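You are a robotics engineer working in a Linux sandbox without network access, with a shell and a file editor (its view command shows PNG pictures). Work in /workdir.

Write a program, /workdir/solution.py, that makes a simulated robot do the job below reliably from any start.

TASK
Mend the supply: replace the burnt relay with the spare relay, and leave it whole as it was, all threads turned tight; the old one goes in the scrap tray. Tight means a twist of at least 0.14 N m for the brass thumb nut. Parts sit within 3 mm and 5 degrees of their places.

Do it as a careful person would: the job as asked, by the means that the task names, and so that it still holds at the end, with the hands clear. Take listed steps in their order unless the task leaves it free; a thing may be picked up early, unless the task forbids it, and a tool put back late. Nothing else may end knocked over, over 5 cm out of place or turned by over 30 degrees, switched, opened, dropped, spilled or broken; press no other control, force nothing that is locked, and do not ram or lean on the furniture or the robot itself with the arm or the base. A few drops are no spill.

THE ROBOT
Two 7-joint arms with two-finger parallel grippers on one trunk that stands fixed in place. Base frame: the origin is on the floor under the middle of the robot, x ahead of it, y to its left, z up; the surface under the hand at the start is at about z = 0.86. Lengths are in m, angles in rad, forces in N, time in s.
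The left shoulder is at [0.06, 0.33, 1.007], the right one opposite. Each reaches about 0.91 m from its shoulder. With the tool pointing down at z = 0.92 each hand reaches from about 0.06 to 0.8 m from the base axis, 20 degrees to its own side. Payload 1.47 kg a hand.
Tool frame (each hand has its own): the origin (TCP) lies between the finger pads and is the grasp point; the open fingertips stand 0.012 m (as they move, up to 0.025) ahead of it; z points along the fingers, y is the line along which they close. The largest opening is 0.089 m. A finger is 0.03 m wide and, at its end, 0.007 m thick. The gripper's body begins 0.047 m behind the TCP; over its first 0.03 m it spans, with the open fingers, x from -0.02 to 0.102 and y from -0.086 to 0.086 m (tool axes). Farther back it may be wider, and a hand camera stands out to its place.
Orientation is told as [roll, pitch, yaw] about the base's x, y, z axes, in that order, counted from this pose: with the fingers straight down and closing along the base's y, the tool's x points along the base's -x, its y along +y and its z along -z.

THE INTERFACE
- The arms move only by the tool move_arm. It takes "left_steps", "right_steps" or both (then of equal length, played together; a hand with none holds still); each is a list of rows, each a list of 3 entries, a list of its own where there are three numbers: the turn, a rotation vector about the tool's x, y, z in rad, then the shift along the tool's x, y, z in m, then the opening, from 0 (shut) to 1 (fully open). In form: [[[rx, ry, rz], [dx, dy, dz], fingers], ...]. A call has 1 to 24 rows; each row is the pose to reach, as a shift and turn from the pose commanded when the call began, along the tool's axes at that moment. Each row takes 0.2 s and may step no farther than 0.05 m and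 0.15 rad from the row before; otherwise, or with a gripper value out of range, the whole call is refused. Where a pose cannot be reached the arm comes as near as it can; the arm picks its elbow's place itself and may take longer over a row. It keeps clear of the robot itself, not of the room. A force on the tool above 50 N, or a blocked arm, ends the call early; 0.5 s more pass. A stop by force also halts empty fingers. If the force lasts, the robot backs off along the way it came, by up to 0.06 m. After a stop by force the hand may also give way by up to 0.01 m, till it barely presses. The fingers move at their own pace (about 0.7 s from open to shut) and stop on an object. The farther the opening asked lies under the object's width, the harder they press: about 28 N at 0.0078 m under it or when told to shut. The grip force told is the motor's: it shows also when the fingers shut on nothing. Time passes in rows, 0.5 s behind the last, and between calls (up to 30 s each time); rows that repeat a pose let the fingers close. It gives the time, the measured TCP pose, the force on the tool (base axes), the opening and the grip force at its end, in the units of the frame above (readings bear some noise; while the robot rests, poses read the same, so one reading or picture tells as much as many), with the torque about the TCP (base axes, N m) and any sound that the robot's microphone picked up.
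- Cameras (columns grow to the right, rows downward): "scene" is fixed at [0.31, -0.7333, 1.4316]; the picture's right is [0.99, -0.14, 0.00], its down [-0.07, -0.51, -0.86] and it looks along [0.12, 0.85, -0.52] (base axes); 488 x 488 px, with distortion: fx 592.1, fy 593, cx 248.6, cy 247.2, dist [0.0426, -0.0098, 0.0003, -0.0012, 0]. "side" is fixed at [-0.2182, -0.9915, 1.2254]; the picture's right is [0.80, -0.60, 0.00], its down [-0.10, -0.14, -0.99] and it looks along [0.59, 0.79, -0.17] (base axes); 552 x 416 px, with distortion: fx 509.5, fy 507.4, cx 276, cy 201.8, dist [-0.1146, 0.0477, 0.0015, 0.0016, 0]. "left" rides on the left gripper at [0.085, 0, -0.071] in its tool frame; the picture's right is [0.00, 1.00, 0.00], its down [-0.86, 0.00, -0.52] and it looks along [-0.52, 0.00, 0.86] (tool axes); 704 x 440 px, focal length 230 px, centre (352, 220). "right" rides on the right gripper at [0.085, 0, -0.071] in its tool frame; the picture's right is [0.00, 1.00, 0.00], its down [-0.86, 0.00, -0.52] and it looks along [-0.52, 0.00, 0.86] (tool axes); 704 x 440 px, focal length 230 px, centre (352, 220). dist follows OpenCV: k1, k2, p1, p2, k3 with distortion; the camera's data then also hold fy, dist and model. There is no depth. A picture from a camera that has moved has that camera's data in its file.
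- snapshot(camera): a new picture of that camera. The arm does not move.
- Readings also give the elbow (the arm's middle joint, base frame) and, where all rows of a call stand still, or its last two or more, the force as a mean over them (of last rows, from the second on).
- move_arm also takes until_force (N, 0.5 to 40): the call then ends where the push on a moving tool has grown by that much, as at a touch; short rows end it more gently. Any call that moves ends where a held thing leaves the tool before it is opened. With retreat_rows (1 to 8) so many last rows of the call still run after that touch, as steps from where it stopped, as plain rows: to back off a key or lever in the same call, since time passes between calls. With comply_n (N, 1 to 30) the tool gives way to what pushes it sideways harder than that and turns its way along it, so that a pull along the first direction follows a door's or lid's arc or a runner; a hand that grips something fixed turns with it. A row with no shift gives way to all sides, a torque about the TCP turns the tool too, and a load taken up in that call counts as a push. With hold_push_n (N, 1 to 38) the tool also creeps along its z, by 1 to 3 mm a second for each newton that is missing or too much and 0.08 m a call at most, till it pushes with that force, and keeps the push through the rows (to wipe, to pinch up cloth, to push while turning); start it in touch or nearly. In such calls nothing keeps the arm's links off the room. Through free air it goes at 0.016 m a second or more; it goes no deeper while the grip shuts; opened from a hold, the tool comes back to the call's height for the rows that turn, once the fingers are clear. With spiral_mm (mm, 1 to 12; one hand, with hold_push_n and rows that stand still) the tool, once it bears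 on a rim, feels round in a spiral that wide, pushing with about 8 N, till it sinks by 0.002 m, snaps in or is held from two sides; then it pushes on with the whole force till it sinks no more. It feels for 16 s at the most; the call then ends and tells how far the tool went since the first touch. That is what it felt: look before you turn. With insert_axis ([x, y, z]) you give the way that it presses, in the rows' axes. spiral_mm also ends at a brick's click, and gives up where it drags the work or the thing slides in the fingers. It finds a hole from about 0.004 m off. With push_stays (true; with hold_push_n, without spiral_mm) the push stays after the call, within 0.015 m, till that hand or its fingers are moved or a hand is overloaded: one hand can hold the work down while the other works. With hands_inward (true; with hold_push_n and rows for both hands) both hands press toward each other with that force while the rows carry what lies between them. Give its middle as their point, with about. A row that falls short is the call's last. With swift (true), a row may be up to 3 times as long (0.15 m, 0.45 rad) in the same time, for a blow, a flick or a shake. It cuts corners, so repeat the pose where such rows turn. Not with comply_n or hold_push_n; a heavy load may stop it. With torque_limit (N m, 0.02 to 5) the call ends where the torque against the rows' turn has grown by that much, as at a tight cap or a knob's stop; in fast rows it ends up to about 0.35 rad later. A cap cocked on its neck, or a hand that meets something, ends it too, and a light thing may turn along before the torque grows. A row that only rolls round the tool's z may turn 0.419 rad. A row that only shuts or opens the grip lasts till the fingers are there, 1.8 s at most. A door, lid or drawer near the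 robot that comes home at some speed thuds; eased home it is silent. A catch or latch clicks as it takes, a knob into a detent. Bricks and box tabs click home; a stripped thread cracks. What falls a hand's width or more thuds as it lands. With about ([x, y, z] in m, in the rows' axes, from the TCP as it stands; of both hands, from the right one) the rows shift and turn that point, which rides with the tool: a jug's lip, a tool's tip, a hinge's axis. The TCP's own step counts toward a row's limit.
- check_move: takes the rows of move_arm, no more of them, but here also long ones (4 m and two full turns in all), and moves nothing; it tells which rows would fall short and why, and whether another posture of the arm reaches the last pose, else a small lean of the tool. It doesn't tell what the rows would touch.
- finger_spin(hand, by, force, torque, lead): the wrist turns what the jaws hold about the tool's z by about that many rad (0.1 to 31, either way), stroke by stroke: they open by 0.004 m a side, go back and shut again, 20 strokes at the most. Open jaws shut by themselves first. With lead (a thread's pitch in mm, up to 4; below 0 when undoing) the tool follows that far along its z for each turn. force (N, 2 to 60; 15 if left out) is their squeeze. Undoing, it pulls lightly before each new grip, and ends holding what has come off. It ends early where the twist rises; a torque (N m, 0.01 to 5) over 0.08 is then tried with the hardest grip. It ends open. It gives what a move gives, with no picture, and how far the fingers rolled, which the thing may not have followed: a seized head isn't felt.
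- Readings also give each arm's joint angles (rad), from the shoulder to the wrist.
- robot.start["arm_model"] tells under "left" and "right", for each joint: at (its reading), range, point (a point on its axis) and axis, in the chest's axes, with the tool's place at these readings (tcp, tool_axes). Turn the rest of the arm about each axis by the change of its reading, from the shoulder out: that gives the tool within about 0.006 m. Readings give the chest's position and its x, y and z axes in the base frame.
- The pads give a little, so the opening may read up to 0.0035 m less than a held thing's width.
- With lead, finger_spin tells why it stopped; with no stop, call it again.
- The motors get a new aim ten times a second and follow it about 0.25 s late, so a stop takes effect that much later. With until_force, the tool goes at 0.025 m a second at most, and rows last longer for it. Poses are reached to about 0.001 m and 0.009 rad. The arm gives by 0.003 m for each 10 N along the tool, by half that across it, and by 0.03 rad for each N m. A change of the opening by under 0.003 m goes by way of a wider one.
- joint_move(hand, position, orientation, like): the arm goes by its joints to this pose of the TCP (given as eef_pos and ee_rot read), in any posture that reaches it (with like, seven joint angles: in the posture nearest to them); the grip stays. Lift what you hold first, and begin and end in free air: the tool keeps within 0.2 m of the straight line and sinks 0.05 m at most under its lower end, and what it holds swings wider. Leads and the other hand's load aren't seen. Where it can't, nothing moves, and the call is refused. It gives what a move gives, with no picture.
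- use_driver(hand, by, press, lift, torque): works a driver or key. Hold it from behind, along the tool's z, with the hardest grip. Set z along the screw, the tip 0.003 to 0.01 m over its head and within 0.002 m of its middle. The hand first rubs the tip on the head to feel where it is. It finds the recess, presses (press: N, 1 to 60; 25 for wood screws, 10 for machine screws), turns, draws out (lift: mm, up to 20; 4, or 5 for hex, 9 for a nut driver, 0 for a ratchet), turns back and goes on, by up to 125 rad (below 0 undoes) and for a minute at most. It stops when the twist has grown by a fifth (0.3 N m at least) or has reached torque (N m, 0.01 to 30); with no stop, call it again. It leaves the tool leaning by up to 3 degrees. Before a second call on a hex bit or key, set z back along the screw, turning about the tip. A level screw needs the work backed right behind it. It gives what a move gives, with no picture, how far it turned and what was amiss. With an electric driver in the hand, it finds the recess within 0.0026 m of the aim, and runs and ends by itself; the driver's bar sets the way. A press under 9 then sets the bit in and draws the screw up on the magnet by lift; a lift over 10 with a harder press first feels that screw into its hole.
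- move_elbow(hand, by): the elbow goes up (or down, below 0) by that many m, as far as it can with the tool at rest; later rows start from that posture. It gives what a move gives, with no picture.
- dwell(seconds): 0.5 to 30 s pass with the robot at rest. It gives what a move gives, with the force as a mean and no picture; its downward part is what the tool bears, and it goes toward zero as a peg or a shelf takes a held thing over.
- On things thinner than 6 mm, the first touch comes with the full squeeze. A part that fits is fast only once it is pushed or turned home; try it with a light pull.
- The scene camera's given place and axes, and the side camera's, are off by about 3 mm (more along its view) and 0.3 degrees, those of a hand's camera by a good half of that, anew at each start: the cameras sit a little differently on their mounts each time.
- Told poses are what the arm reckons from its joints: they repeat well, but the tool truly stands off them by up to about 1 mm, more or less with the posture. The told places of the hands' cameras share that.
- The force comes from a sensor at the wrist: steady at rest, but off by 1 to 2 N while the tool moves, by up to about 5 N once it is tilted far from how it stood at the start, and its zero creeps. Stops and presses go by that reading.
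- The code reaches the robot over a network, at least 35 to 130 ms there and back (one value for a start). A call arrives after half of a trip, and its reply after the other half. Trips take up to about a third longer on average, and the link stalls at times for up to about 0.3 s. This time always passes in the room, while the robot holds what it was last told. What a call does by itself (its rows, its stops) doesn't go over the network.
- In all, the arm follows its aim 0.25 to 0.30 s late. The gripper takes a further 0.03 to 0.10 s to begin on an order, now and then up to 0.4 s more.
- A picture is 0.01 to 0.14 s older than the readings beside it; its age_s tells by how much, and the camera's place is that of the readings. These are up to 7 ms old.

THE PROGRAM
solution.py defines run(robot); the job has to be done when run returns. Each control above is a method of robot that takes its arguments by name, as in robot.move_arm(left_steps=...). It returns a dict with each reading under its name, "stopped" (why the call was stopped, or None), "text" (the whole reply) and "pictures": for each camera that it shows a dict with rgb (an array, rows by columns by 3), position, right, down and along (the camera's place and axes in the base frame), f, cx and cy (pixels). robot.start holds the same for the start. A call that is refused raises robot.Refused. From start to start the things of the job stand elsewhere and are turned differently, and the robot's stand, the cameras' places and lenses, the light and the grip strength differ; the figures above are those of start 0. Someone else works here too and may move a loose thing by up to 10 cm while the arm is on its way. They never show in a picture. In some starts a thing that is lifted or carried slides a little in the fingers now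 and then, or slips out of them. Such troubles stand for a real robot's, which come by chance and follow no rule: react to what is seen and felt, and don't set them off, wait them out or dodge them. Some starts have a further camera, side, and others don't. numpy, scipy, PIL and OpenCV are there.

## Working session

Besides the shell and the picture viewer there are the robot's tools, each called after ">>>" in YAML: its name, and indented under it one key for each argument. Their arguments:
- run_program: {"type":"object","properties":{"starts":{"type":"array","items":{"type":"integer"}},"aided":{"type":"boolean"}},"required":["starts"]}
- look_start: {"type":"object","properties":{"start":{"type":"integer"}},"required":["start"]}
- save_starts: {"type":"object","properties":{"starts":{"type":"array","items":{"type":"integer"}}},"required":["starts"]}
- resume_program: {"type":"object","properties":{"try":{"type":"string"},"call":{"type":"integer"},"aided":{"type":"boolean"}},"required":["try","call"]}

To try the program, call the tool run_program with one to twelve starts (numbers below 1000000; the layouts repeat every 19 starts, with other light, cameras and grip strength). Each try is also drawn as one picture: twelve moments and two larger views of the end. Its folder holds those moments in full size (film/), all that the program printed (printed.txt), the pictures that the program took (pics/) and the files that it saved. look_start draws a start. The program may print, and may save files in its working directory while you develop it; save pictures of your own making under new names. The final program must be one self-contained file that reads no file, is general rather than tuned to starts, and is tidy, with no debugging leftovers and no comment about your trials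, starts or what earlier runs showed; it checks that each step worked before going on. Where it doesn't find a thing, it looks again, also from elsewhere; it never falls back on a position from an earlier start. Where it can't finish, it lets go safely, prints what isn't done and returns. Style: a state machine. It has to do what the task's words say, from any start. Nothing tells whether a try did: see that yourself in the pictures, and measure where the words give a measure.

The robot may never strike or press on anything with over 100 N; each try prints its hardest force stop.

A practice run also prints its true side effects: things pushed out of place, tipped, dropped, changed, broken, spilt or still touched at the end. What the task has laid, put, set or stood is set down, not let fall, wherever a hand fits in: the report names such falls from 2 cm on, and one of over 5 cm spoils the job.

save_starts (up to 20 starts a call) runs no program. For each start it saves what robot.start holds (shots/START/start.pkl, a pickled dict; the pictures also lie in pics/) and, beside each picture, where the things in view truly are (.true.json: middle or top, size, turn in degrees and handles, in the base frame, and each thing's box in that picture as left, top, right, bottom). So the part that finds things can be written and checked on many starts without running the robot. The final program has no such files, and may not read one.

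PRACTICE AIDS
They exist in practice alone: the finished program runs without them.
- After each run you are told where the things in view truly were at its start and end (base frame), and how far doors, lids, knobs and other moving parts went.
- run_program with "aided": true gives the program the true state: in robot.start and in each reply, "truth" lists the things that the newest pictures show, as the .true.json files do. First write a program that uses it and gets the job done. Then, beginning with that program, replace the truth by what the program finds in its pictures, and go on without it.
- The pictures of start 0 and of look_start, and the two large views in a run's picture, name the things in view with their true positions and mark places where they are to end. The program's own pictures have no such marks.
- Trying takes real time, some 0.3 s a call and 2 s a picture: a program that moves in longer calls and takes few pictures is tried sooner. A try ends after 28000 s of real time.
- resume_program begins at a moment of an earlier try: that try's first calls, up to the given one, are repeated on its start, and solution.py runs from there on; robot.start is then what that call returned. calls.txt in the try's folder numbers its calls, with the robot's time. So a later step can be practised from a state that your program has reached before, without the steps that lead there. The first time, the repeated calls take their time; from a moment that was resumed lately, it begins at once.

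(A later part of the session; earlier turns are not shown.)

View /workdir/v/scenes.png

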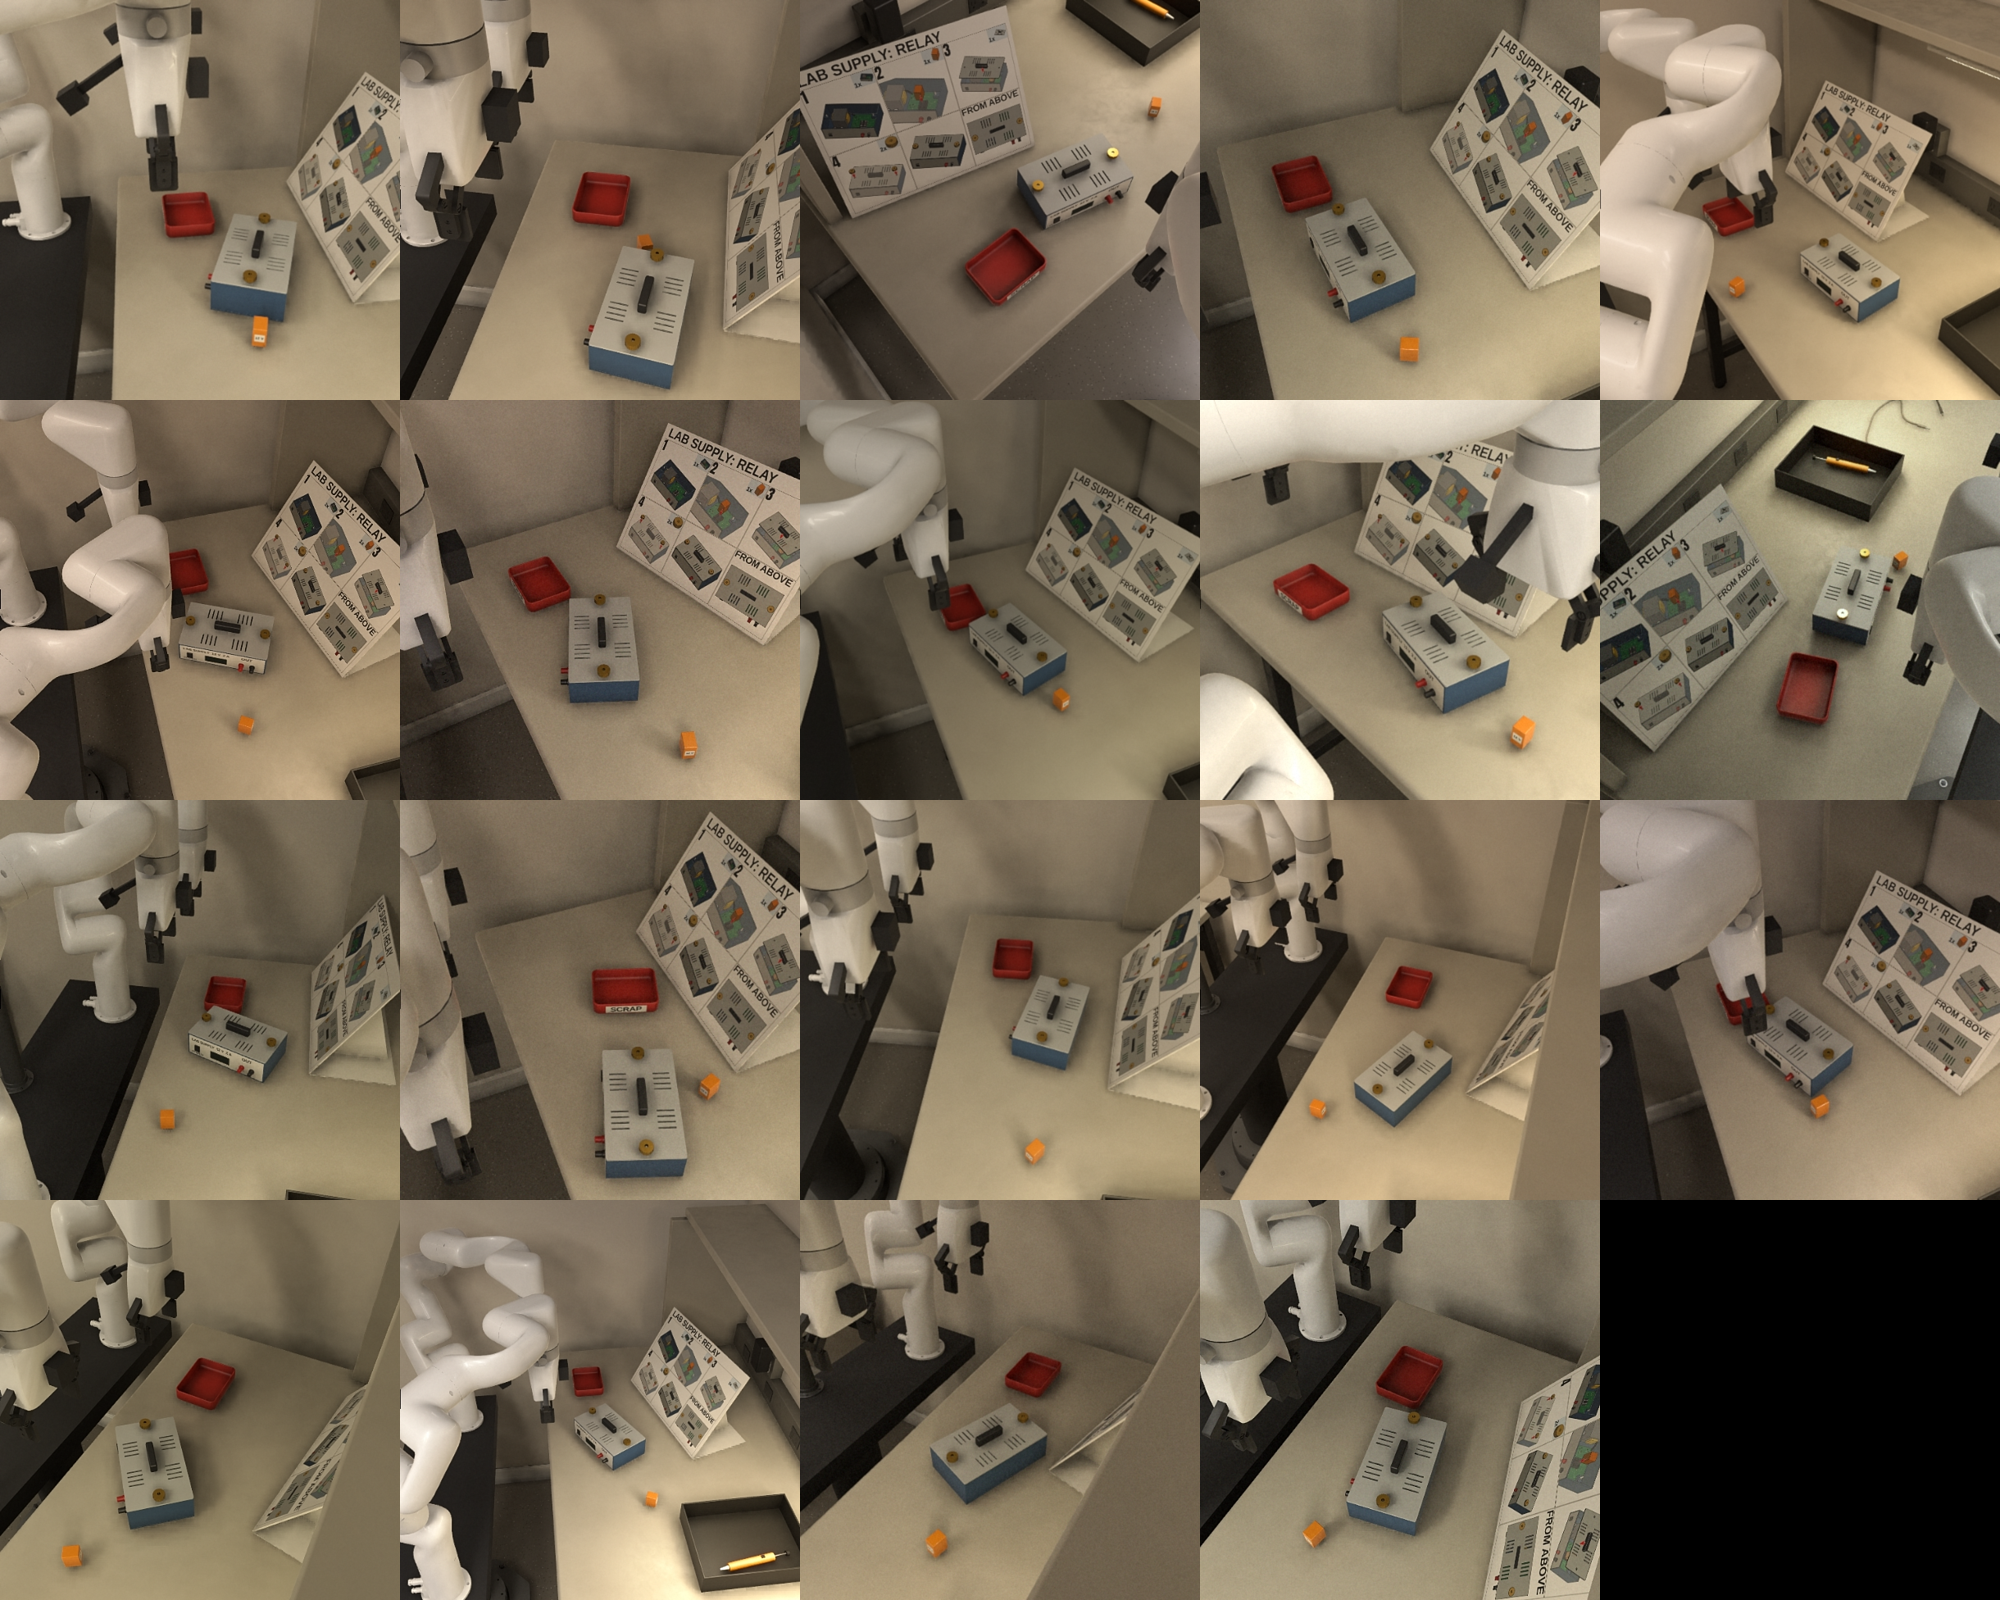

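```bash
cd /workdir; python3 -c "
from PIL import Image
import pickle
d=pickle.load(open(f'shots/2/start.pkl','rb'))
im=Image.fromarray(d['pictures']['scene']['rgb']).crop((0,0,300,280)).resize((1200,1120),Image.LANCZOS); im.save('v/a.png')
W=Image.new('RGB',(528*4,330*4))
for i,s in enumerate([1,2,4,5,9,10,11,15]):
    d=pickle.load(open(f'shots/{s}/start.pkl','rb'))
    for j,c in enumerate(['left','right']):
        k=2*i+j
        W.paste(Image.fromarray(d['pictures'][c]['rgb']).resize((528,330)),(528*(k%4),330*(k//4)))
W.save('v/b.png')
"
```

```text
(no output)
```

View /workdir/v/a.png

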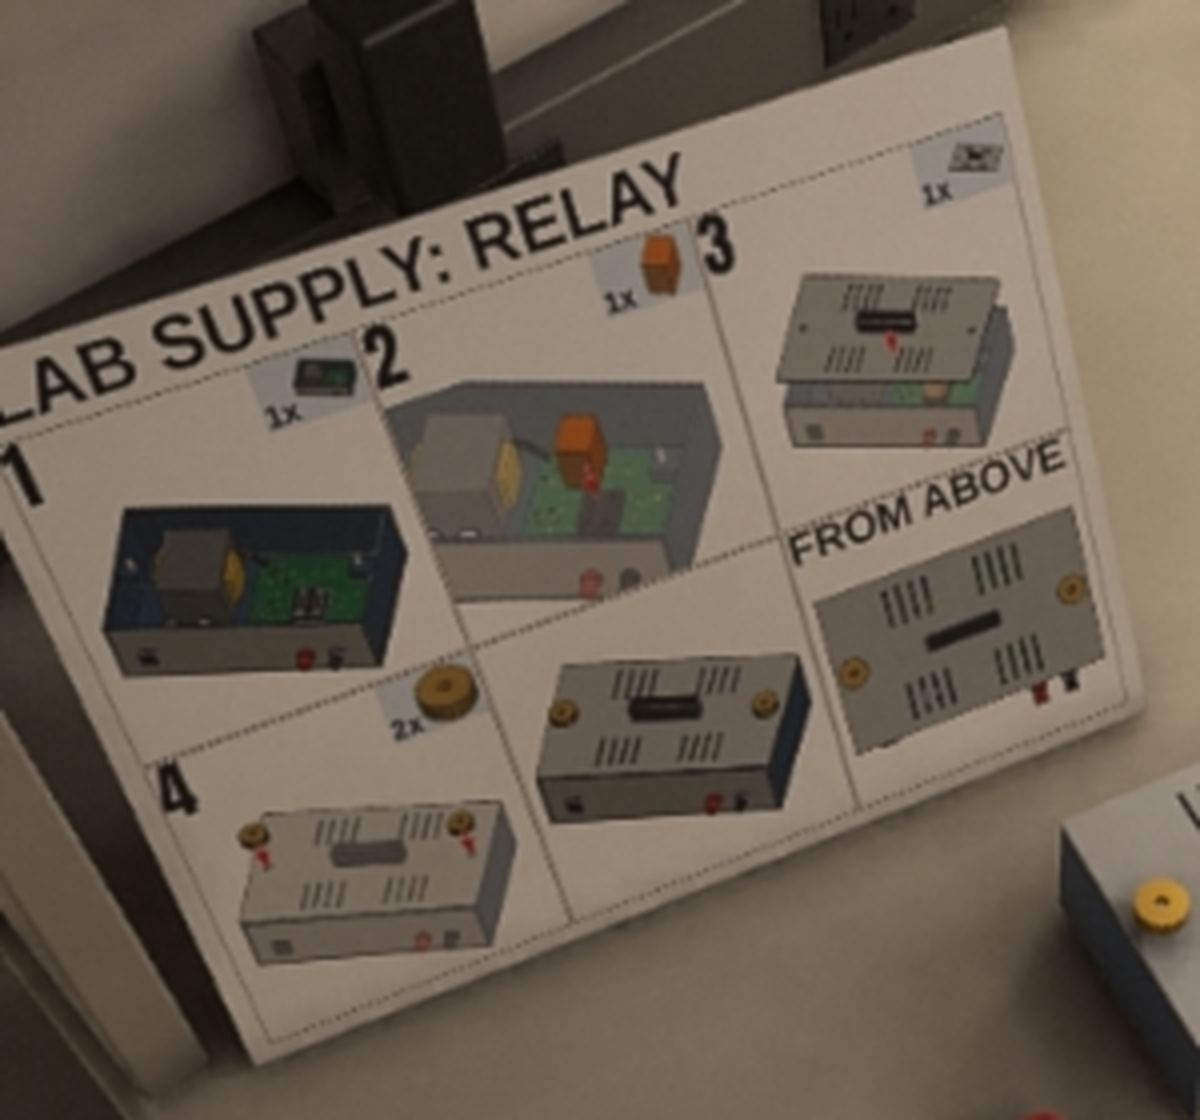

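View /workdir/v/b.png

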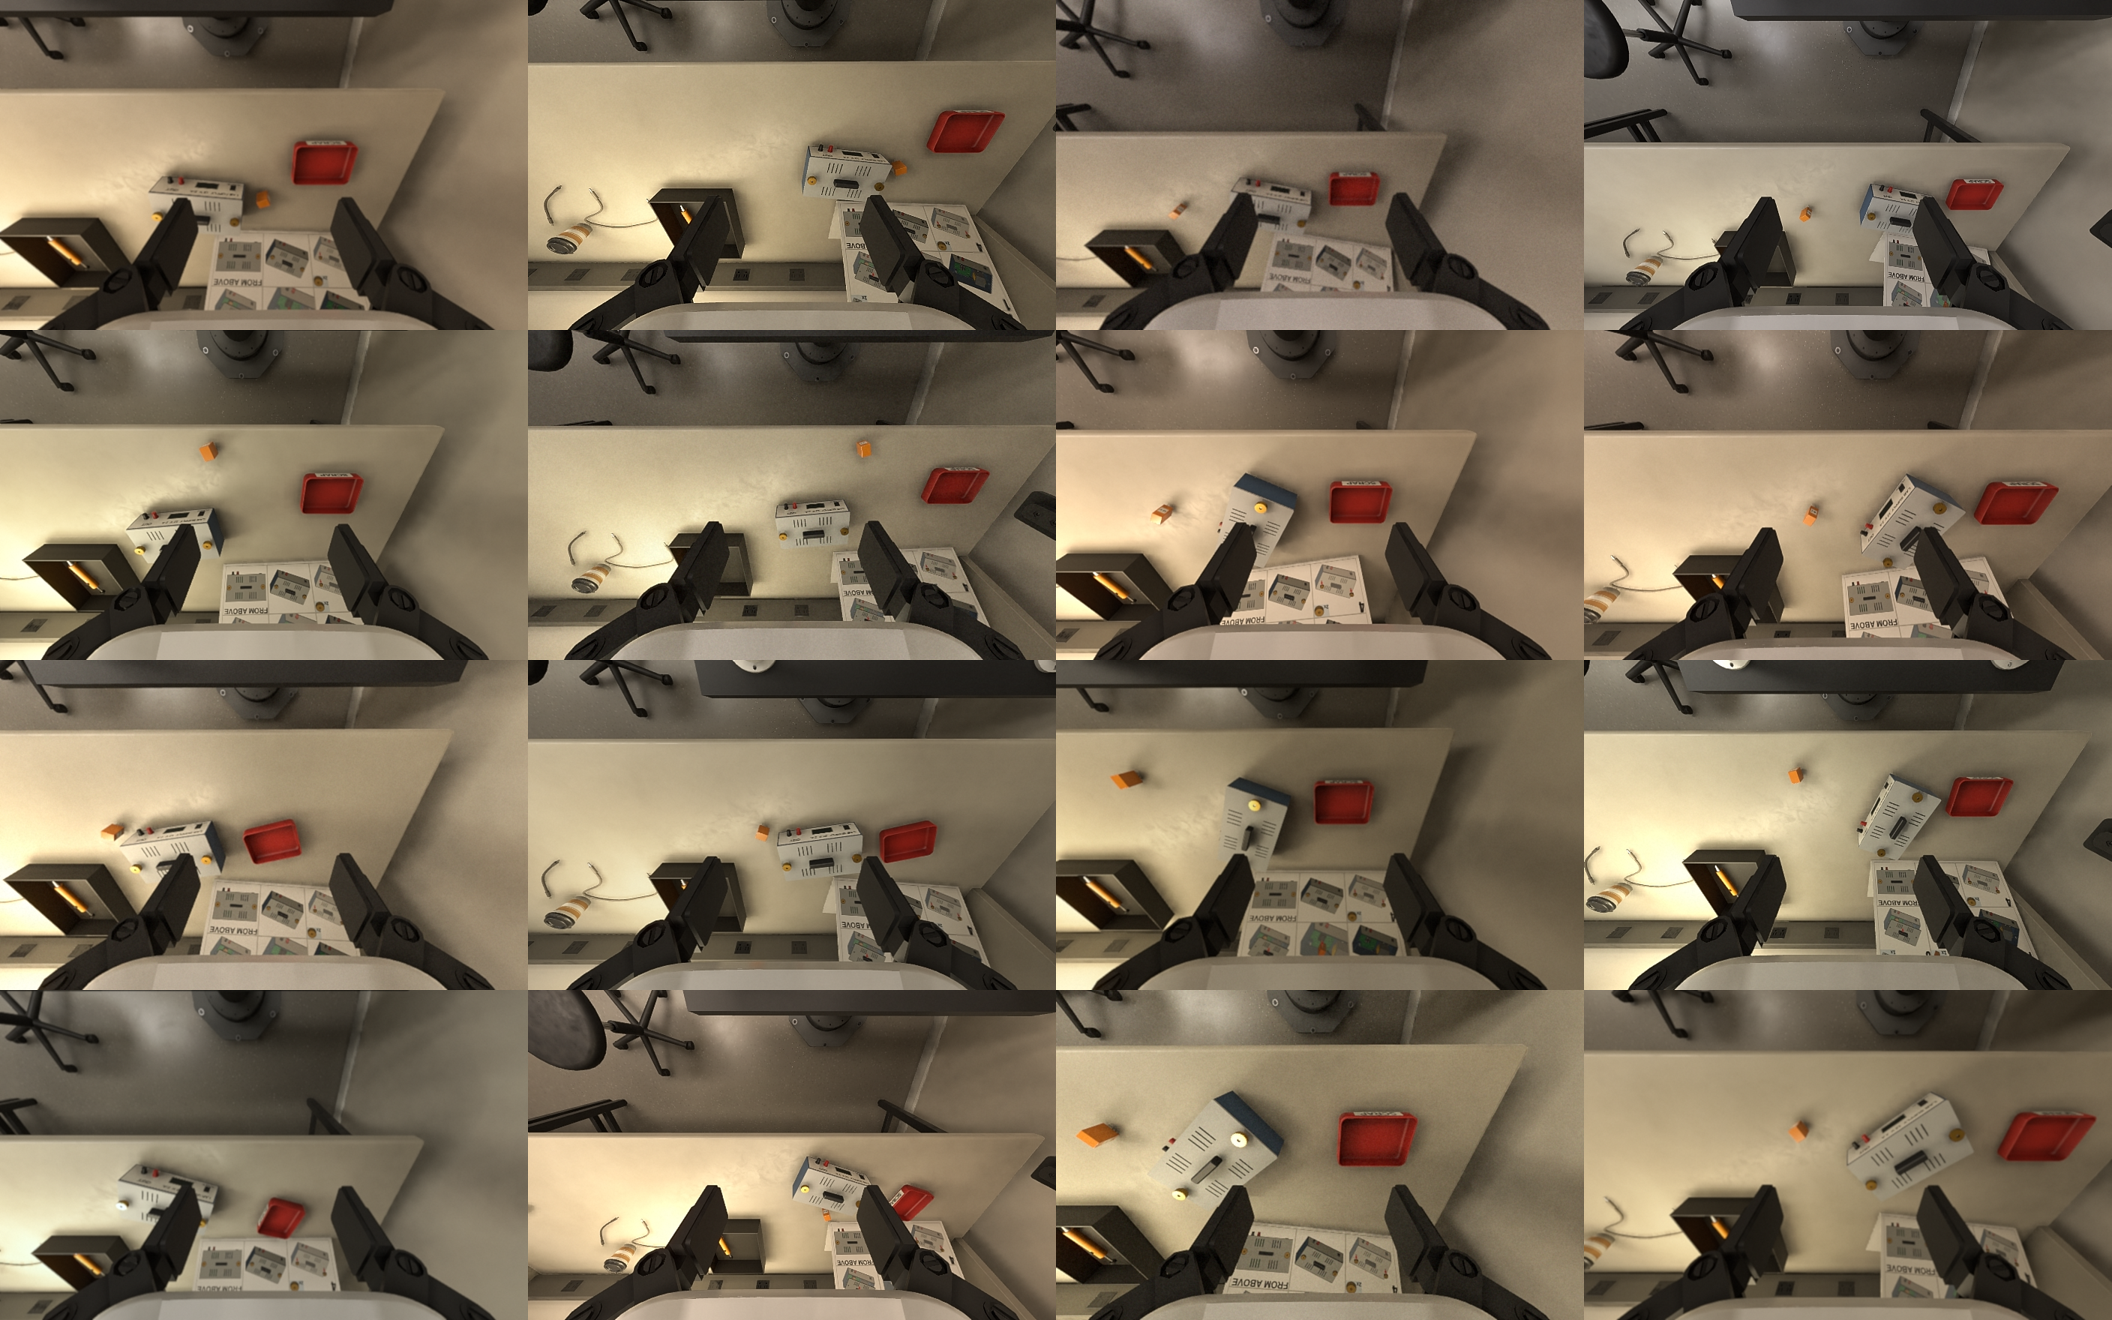

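```bash
mkdir -p /workdir/dev; cd /workdir; cat > dev/plib.py <<'EOF'
import numpy as np, math, pickle, os, sys, time
from scipy.spatial.transform import Rotation as Rot
R0=np.diag([-1.,1,-1])
def Rz(a): return Rot.from_euler('z',a).as_matrix()
def down(yaw): return Rz(yaw)@R0
class P:
    def __init__(s,robot):
        s.r=robot; s.last=robot.start; s.truth={}; s.n=0
        s.upd(robot.start)
    def upd(s,r):
        s.last={**s.last,**r}
        if 'truth' in r: s.tr=r['truth']
        return r
    def pose(s,h):
        return np.array(s.last[h+'_eef_pos']), Rot.from_euler('xyz',s.last[h+'_ee_rot']).as_matrix()@R0
    def show(s,h,tag,r=None):
        l=s.last
        print(f"[{tag}] t={l['clock']} p={l[h+'_eef_pos']} rot={l[h+'_ee_rot']} F={l[h+'_ft_force']} M={l[h+'_moment']} w={l[h+'_gripper_width']} gf={l[h+'_gripper_force']} q={l[h+'_joint angles']} stop={l['stopped']}")
    def extra(s,r):
        for ln in r['text'].split('\n'):
            if not any(ln.startswith(k) for k in('clock','left_','right_','chest')): print('    >',ln)
    def go(s,h,p,R=None,op=1.0,step=0.04,rstep=0.14,tag='go',hold=0,**kw):
        while True:
            p0,Ra=s.pose(h)
            if R is None: R=Ra
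            d=Ra.T@(np.array(p)-p0); rv=Rot.from_matrix(Ra.T@R).as_rotvec()
            n=max(1,int(math.ceil(max(np.linalg.norm(d)/step,np.linalg.norm(rv)/rstep))))
            m=min(n,24-hold)
            rows=[[list(rv*(i+1)/n),list(d*(i+1)/n),op] for i in range(m)]
            rows+= [rows[-1]]*hold
            r=s.upd(s.r.move_arm(**{h+'_steps':rows},**kw))
            s.show(h,tag); s.extra(r)
            if m==n or r['stopped']: return r
    def rel(s,h,d=(0,0,0),rv=(0,0,0),op=1.0,n=1,tag='rel',hold=0,**kw):
        rows=[[list(np.array(rv)*(i+1)/n),list(np.array(d)*(i+1)/n),op] for i in range(n)]
        rows+= [rows[-1]]*hold
        r=s.upd(s.r.move_arm(**{h+'_steps':rows},**kw)); s.show(h,tag); s.extra(r); return r
    def call(s,name,h,**kw):
        r=s.upd(getattr(s.r,name)(hand=h,**kw)); s.show(h,name); s.extra(r); return r
    def snap(s,c):
        r=s.upd(s.r.snapshot(camera=c)); return r
    def thing(s,name):
        t=s.tr['things'] if isinstance(s.tr,dict) else s.tr
        return [x for x in t if x['name']==name]
EOF
cat > dev/e1.py <<'EOF'
def run(robot):
    p=P(robot)
    print(p.tr)
    nuts=p.thing('brass thumb nut'); sp=p.thing('spare relay')[0]
    n=np.array(nuts[1]['centre'])
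    h='right'
    r=p.go(h,n+[0,0,0.10],down(0)); print(r.keys(), list(r['pictures'].keys()))
    print(r['text'])
    p.snap(h)
    p.go(h,n+[0,0,0.045],down(0),op=0.5); p.snap(h)
    p.go(h,n+[0,0,0.02],down(0),op=0.5); p.snap(h)
    p.rel(h,op=0.0,d=(0,0,-0.03),hold=4); p.snap(h)
    p.rel(h,op=0.25,hold=4); p.snap(h)
    p.go(h,np.array(sp['centre'])+[0,0,0.10],down(0),op=1); p.snap(h)
    p.go(h,np.array(sp['centre'])+[0,0,0.10],down(-1.5),op=1); p.snap(h)
    p.go(h,np.array(sp['centre'])+[0,0,0.10],down(-3.0),op=1); p.snap(h)
    print(p.tr)
EOF
cat dev/plib.py dev/e1.py > solution.py
```

```text
(no output)
```

>>> run_program:
  starts: [0]
  aided: true

```text
start 0: the program ran to its end; ended at 17 s after 16 calls; force stops 0; side effects: none; picture: runs/002_start0/film.png
truly, at the start (base frame, m): bench supply case middle [0.492, -0.072, 0.898], turned -112.0 degrees; supply cover middle [0.499, -0.075, 0.935], turned -112.0 degrees; spare relay middle [0.47, -0.222, 0.881], turned 164.0 degrees; brass thumb nut middle [0.531, 0.005, 0.933], turned -112.0 degrees; brass thumb nut middle [0.467, -0.155, 0.933], turned -112.0 degrees; scrap top [0.399, 0.13, 0.864], turned -90.0 degrees; scrap tray middle [0.399, 0.13, 0.875], turned -90.0 degrees; supply leaflet middle [0.746, 0.048, 0.993], turned -91.0 degrees
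truly, at the end (base frame, m): bench supply case middle [0.489, -0.077, 0.898], turned -112.0 degrees; supply cover middle [0.496, -0.08, 0.935], turned -112.0 degrees; spare relay middle [0.47, -0.222, 0.881], turned 164.0 degrees; brass thumb nut middle [0.528, 0.0, 0.933], turned -112.0 degrees; brass thumb nut middle [0.464, -0.16, 0.933], turned -109.0 degrees; burnt relay middle [0.483, -0.114, 0.894], turned -112.0 degrees; scrap top [0.399, 0.13, 0.864], turned -90.0 degrees; scrap tray middle [0.399, 0.13, 0.875], turned -90.0 degrees; supply leaflet middle [0.746, 0.048, 0.993], turned -91.0 degrees
9] rot=[-0.003, 0.004, 0.005] F=[3.1, 6.5, -14.0] M=[0.03, -0.08, 0.0] w=0.022 gf=27.6 q=[1.243, -0.133, -0.796, 2.114, -0.106, 1.127, -2.649] stop=None
    > right joints allow a turn about the tool's z of: [5.76, -1.047]
[rel] t=9.2 p=[0.4647, -0.1549, 0.9711] rot=[-0.014, 0.012, -0.002] F=[-0.3, 0.1, 0.1] M=[-0.01, -0.05, 0.0] w=0.022 gf=0.1 q=[1.239, -0.12, -0.796, 2.117, -0.103, 1.127, -2.648] stop=None
    > right joints allow a turn about the tool's z of: [5.76, -0.349]
[go] t=10.4 p=[0.4721, -0.222, 0.9915] rot=[0.013, -0.007, 0.005] F=[-0.3, 0.3, -0.3] M=[-0.04, -0.03, 0.0] w=0.0888 gf=0.0 q=[1.152, -0.255, -0.829, 2.149, -0.194, 1.164, -2.731] stop=None
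    > right joints allow a turn about the tool's z of: [5.934, -1.047]
[go] t=13.4 p=[0.4703, -0.2217, 0.9813] rot=[0.009, 0.0, -1.501] F=[0.0, -0.1, 0.0] M=[0.0, 0.0, 0.01] w=0.0888 gf=0.0 q=[0.915, -0.204, -0.614, 2.178, -0.133, 1.126, -1.274] stop=None
    > right joints allow a turn about the tool's z of: [4.363, -2.443]
[go] t=16.4 p=[0.4701, -0.2219, 0.9812] rot=[-0.002, -0.004, -3.002] F=[0.0, 0.0, 0.0] M=[0.01, -0.01, 0.0] w=0.0888 gf=0.1 q=[0.775, -0.18, -0.489, 2.169, -0.089, 1.134, 0.19] stop=None
    > right joints allow a turn about the tool's z of: [2.793, -4.014]
[{'name': 'bench supply case', 'centre': [0.489, -0.077, 0.898], 'size': [0.2, 0.136, 0.077], 'yaw': -112.0, 'tilt': 0, 'foot_top_z': [0.86, 0.937]}, {'name': 'supply cover', 'centre': [0.496, -0.08, 0.935], 'size': [0.2, 0.12, 0.023], 'yaw': -112.0, 'tilt': 0, 'foot_top_z': [0.924, 0.947]}, {'name': 'spare relay', 'centre': [0.47, -0.222, 0.881], 'size': [0.021, 0.028, 0.042], 'yaw': 164.0, 'tilt': 0, 'foot_top_z': [0.86, 0.901]}, {'name': 'brass thumb nut', 'centre': [0.528, 0.0, 0.933], 'size': [0.022, 0.022, 0.013], 'yaw': -112.0, 'tilt': 0, 'foot_top_z': [0.927, 0.94]}, {'name': 'brass thumb nut', 'centre': [0.464, -0.16, 0.933], 'size': [0.022, 0.022, 0.013], 'yaw': -109.0, 'tilt': 0, 'foot_top_z': [0.927, 0.94]}, {'name': 'burnt relay', 'centre': [0.483, -0.114, 0.894], 'size': [0.021, 0.028, 0.042], 'yaw': -112.0, 'tilt': 0, 'foot_top_z': [0.874, 0.915]}, {'name': 'scrap', 'top': [0.399, 0.13, 0.864], 'size': [0.124, 0.094], 'yaw': -90.0}, {'name': 'scrap tray', 'centre': [0.399, 0.13, 0.875], 'size': [0.13, 0.1, 0.03], 'yaw': -90.0, 'tilt': 0, 'foot_top_z': [0.86, 0.89]}, {'name': 'supply leaflet', 'centre': [0.746, 0.048, 0.993], 'size': [0.42, 0.193, 0.265], 'yaw': -91.0, 'tilt': 0, 'foot_top_z':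 [0.86, 1.125]}]
```

```bash
cd /workdir; ls -R runs/002_start0 | head -60; cat runs/002_start0/calls.txt; cut -c1-400 runs/002_start0/printed.txt
```

```text
runs/002_start0:
calls.txt
film
film.png
pics
printed.txt
solution.py

runs/002_start0/film:
00_0s.png
01_0s.png
02_6s.png
03_6s.png
04_6s.png
05_6s.png
06_13s.png
07_13s.png
08_13s.png
09_13s.png
10_17s.png
11_17s.png

runs/002_start0/pics:
000_left.json
000_left.png
000_right.json
000_right.png
000_scene.json
000_scene.png
000_side.json
000_side.png
002_right.json
002_right.png
004_right.json
004_right.png
006_right.json
006_right.png
009_right.json
009_right.png
011_right.json
011_right.png
013_right.json
013_right.png
016_right.json
016_right.png
018_right.json
018_right.png
1 1.8 s move_arm
2 1.9 s snapshot
3 3.5 s move_arm
4 3.7 s snapshot
5 4.5 s move_arm
6 4.7 s snapshot
7 6.3 s move_arm
8 6.5 s snapshot
9 9.2 s move_arm
10 9.3 s snapshot
11 10.4 s move_arm
12 10.5 s snapshot
13 13.4 s move_arm
14 13.5 s snapshot
15 16.4 s move_arm
16 16.5 s snapshot
[{'name': 'bench supply case', 'centre': [0.492, -0.072, 0.898], 'size': [0.2, 0.136, 0.077], 'yaw': -112.0, 'tilt': 0, 'foot_top_z': [0.86, 0.937]}, {'name': 'supply cover', 'centre': [0.499, -0.075, 0.935], 'size': [0.2, 0.12, 0.023], 'yaw': -112.0, 'tilt': 0, 'foot_top_z': [0.924, 0.947]}, {'name': 'spare relay', 'centre': [0.47, -0.222, 0.881], 'size': [0.021, 0.028, 0.042], 'yaw': 164.0, 'til
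[go] t=1.8 p=[0.4673, -0.1544, 1.0327] rot=[0.0, 0.0, 0.0] F=[-0.2, 0.1, -0.1] M=[-0.02, -0.03, 0.0] w=0.0888 gf=0.1 q=[1.271, -0.176, -0.799, 1.979, -0.131, 1.288, -2.627] stop=None
    > right joints allow a turn about the tool's z of: [5.76, -1.222]
dict_keys(['stopped', 'text', 'clock', 'left_eef_pos', 'left_ee_rot', 'left_ft_force', 'left_moment', 'left_gripper_width', 'left_gripper_force', 'left_joint angles', 'left_elbow', 'right_eef_pos', 'right_ee_rot', 'right_ft_force', 'right_moment', 'right_gripper_width', 'right_gripper_force', 'right_joint angles', 'right_elbow', "right joints allow a turn about the tool's z of", 'chest position', 
clock: 1.8
left_eef_pos: [0.3714, 0.1252, 1.1647]
left_ee_rot: [0.001, -0.002, 0.002]
left_ft_force: [0.1, 0.0, 0.3]
left_moment: [0.0, 0.03, 0.01]
left_gripper_width: 0.0888
left_gripper_force: 0.2
left_joint angles: [0.81, -0.307, -0.176, 1.778, -0.056, 1.667, -2.505]
left_elbow: [0.039, 0.3652, 1.3021]
right_eef_pos: [0.4673, -0.1544, 1.0327]
right_ee_rot: [0.0, 0.0, 0.0]
right_ft_force: [-0.2, 0.1, -0.1]
right_moment: [-0.02, -0.03, 0.0]
right_gripper_width: 0.0888
right_gripper_force: 0.1
right_joint angles: [1.271, -0.176, -0.799, 1.979, -0.131, 1.288, -2.627]
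right_elbow: [0.0918, -0.3558, 1.302]
right joints allow a turn about the tool's z of: [5.76, -1.222]
chest position: [-0.0, -0.0002, 1.0069]
chest axes: [[1.0, 0.0001, 0.0], [-0.0001, 1.0, 0.0], [0.0, 0.0, 1.0]]
[go] t=3.5 p=[0.467, -0.155, 0.9784] rot=[0.002, -0.001, 0.0] F=[-0.2, -0.1, 0.1] M=[0.01, -0.03, 0.01] w=0.0444 gf=0.0 q=[1.253, -0.143, -0.81, 2.115, -0.113, 1.124, -2.644] stop=None
    > right joints allow a turn about the tool's z of: [5.76, -1.047]
[go] t=4.5 p=[0.4667, -0.155, 0.9527] rot=[-0.002, 0.002, 0.0] F=[0.1, 0.3, 0.1] M=[-0.04, 0.01, 0.0] w=0.0444 gf=0.1 q=[1.248, -0.105, -0.819, 2.162, -0.089, 1.054, -2.665] stop=None
    > right joints allow a turn about the tool's z of: [5.76, -0.349]
[rel] t=6.3 p=[0.4656, -0.1529, 0.9759] rot=[-0.003, 0.004, 0.005] F=[3.1, 6.5, -14.0] M=[0.03, -0.08, 0.0] w=0.022 gf=27.6 q=[1.243, -0.133, -0.796, 2.114, -0.106, 1.127, -2.649] stop=None
    > right joints allow a turn about the tool's z of: [5.76, -1.047]
[rel] t=9.2 p=[0.4647, -0.1549, 0.9711] rot=[-0.014, 0.012, -0.002] F=[-0.3, 0.1, 0.1] M=[-0.01, -0.05, 0.0] w=0.022 gf=0.1 q=[1.239, -0.12, -0.796, 2.117, -0.103, 1.127, -2.648] stop=None
    > right joints allow a turn about the tool's z of: [5.76, -0.349]
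[go] t=10.4 p=[0.4721, -0.222, 0.9915] rot=[0.013, -0.007, 0.005] F=[-0.3, 0.3, -0.3] M=[-0.04, -0.03, 0.0] w=0.0888 gf=0.0 q=[1.152, -0.255, -0.829, 2.149, -0.194, 1.164, -2.731] stop=None
    > right joints allow a turn about the tool's z of: [5.934, -1.047]
[go] t=13.4 p=[0.4703, -0.2217, 0.9813] rot=[0.009, 0.0, -1.501] F=[0.0, -0.1, 0.0] M=[0.0, 0.0, 0.01] w=0.0888 gf=0.0 q=[0.915, -0.204, -0.614, 2.178, -0.133, 1.126, -1.274] stop=None
    > right joints allow a turn about the tool's z of: [4.363, -2.443]
[go] t=16.4 p=[0.4701, -0.2219, 0.9812] rot=[-0.002, -0.004, -3.002] F=[0.0, 0.0, 0.0] M=[0.01, -0.01, 0.0] w=0.0888 gf=0.1 q=[0.775, -0.18, -0.489, 2.169, -0.089, 1.134, 0.19] stop=None
    > right joints allow a turn about the tool's z of: [2.793, -4.014]
[{'name': 'bench supply case', 'centre': [0.489, -0.077, 0.898], 'size': [0.2, 0.136, 0.077], 'yaw': -112.0, 'tilt': 0, 'foot_top_z': [0.86, 0.937]}, {'name': 'supply cover', 'centre': [0.496, -0.08, 0.935], 'size': [0.2, 0.12, 0.023], 'yaw': -112.0, 'tilt': 0, 'foot_top_z': [0.924, 0.947]}, {'name': 'spare relay', 'centre': [0.47, -0.222, 0.881], 'size': [0.021, 0.028, 0.042], 'yaw': 164.0, 'tilt
```

View /workdir/runs/002_start0/film.png

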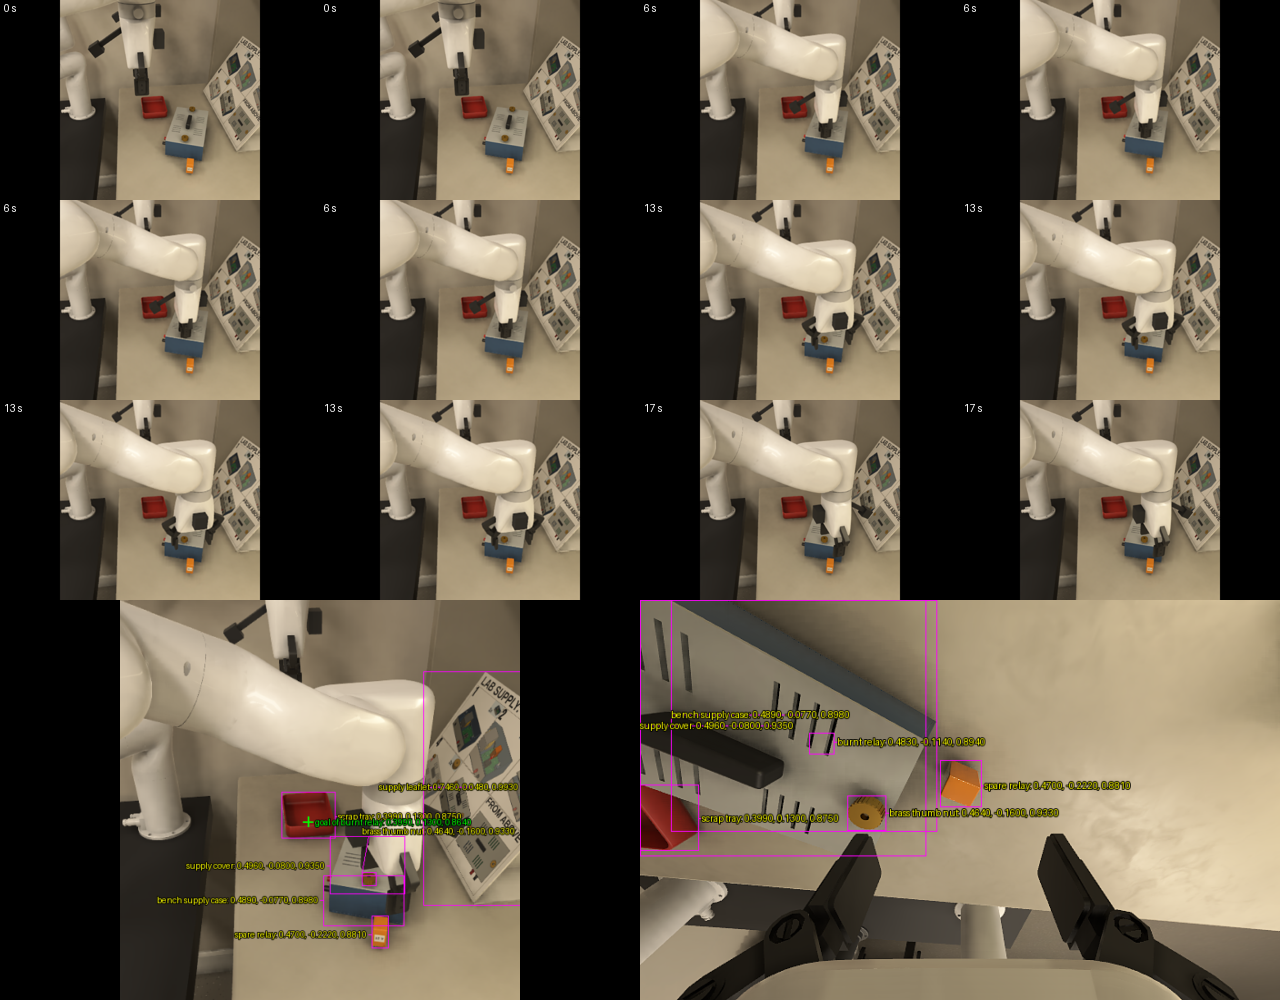

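```bash
cd /workdir; cat > dev/mont.py <<'EOF'
import sys,glob
from PIL import Image, ImageDraw
# mont.py out cols scale crop(l,t,r,b or -) files...
out,cols,scale,crop=sys.argv[1],int(sys.argv[2]),float(sys.argv[3]),sys.argv[4]
fs=sys.argv[5:]
ims=[]
for f in fs:
    im=Image.open(f).convert('RGB')
    if crop!='-': im=im.crop(tuple(int(x) for x in crop.split(',')))
    im=im.resize((int(im.width*scale),int(im.height*scale)),Image.BICUBIC)
    ImageDraw.Draw(im).text((3,3),'/'.join(f.split('/')[-3::2]),fill=(0,255,255))
    ims.append(im)
w=max(i.width for i in ims);h=max(i.height for i in ims)
W=Image.new('RGB',(w*cols,h*((len(ims)+cols-1)//cols)))
for k,i in enumerate(ims): W.paste(i,(w*(k%cols),h*(k//cols)))
W.save(out)
EOF
python3 dev/mont.py v/a.png 2 1.2 - runs/002_start0/pics/0{02,04,06,09,11,13,16,18}_right.png; cat runs/002_start0/pics/006_right.json
```

```text
{"position": [0.3812, -0.1542, 1.0241], "right": [0.0007, 1.0, -0.0012], "down": [0.8566, -0.0, 0.5159], "along": [0.5159, -0.0014, -0.8566], "f": 229.8, "cx": 352.0, "cy": 220.0, "age_s": 0.045}
```

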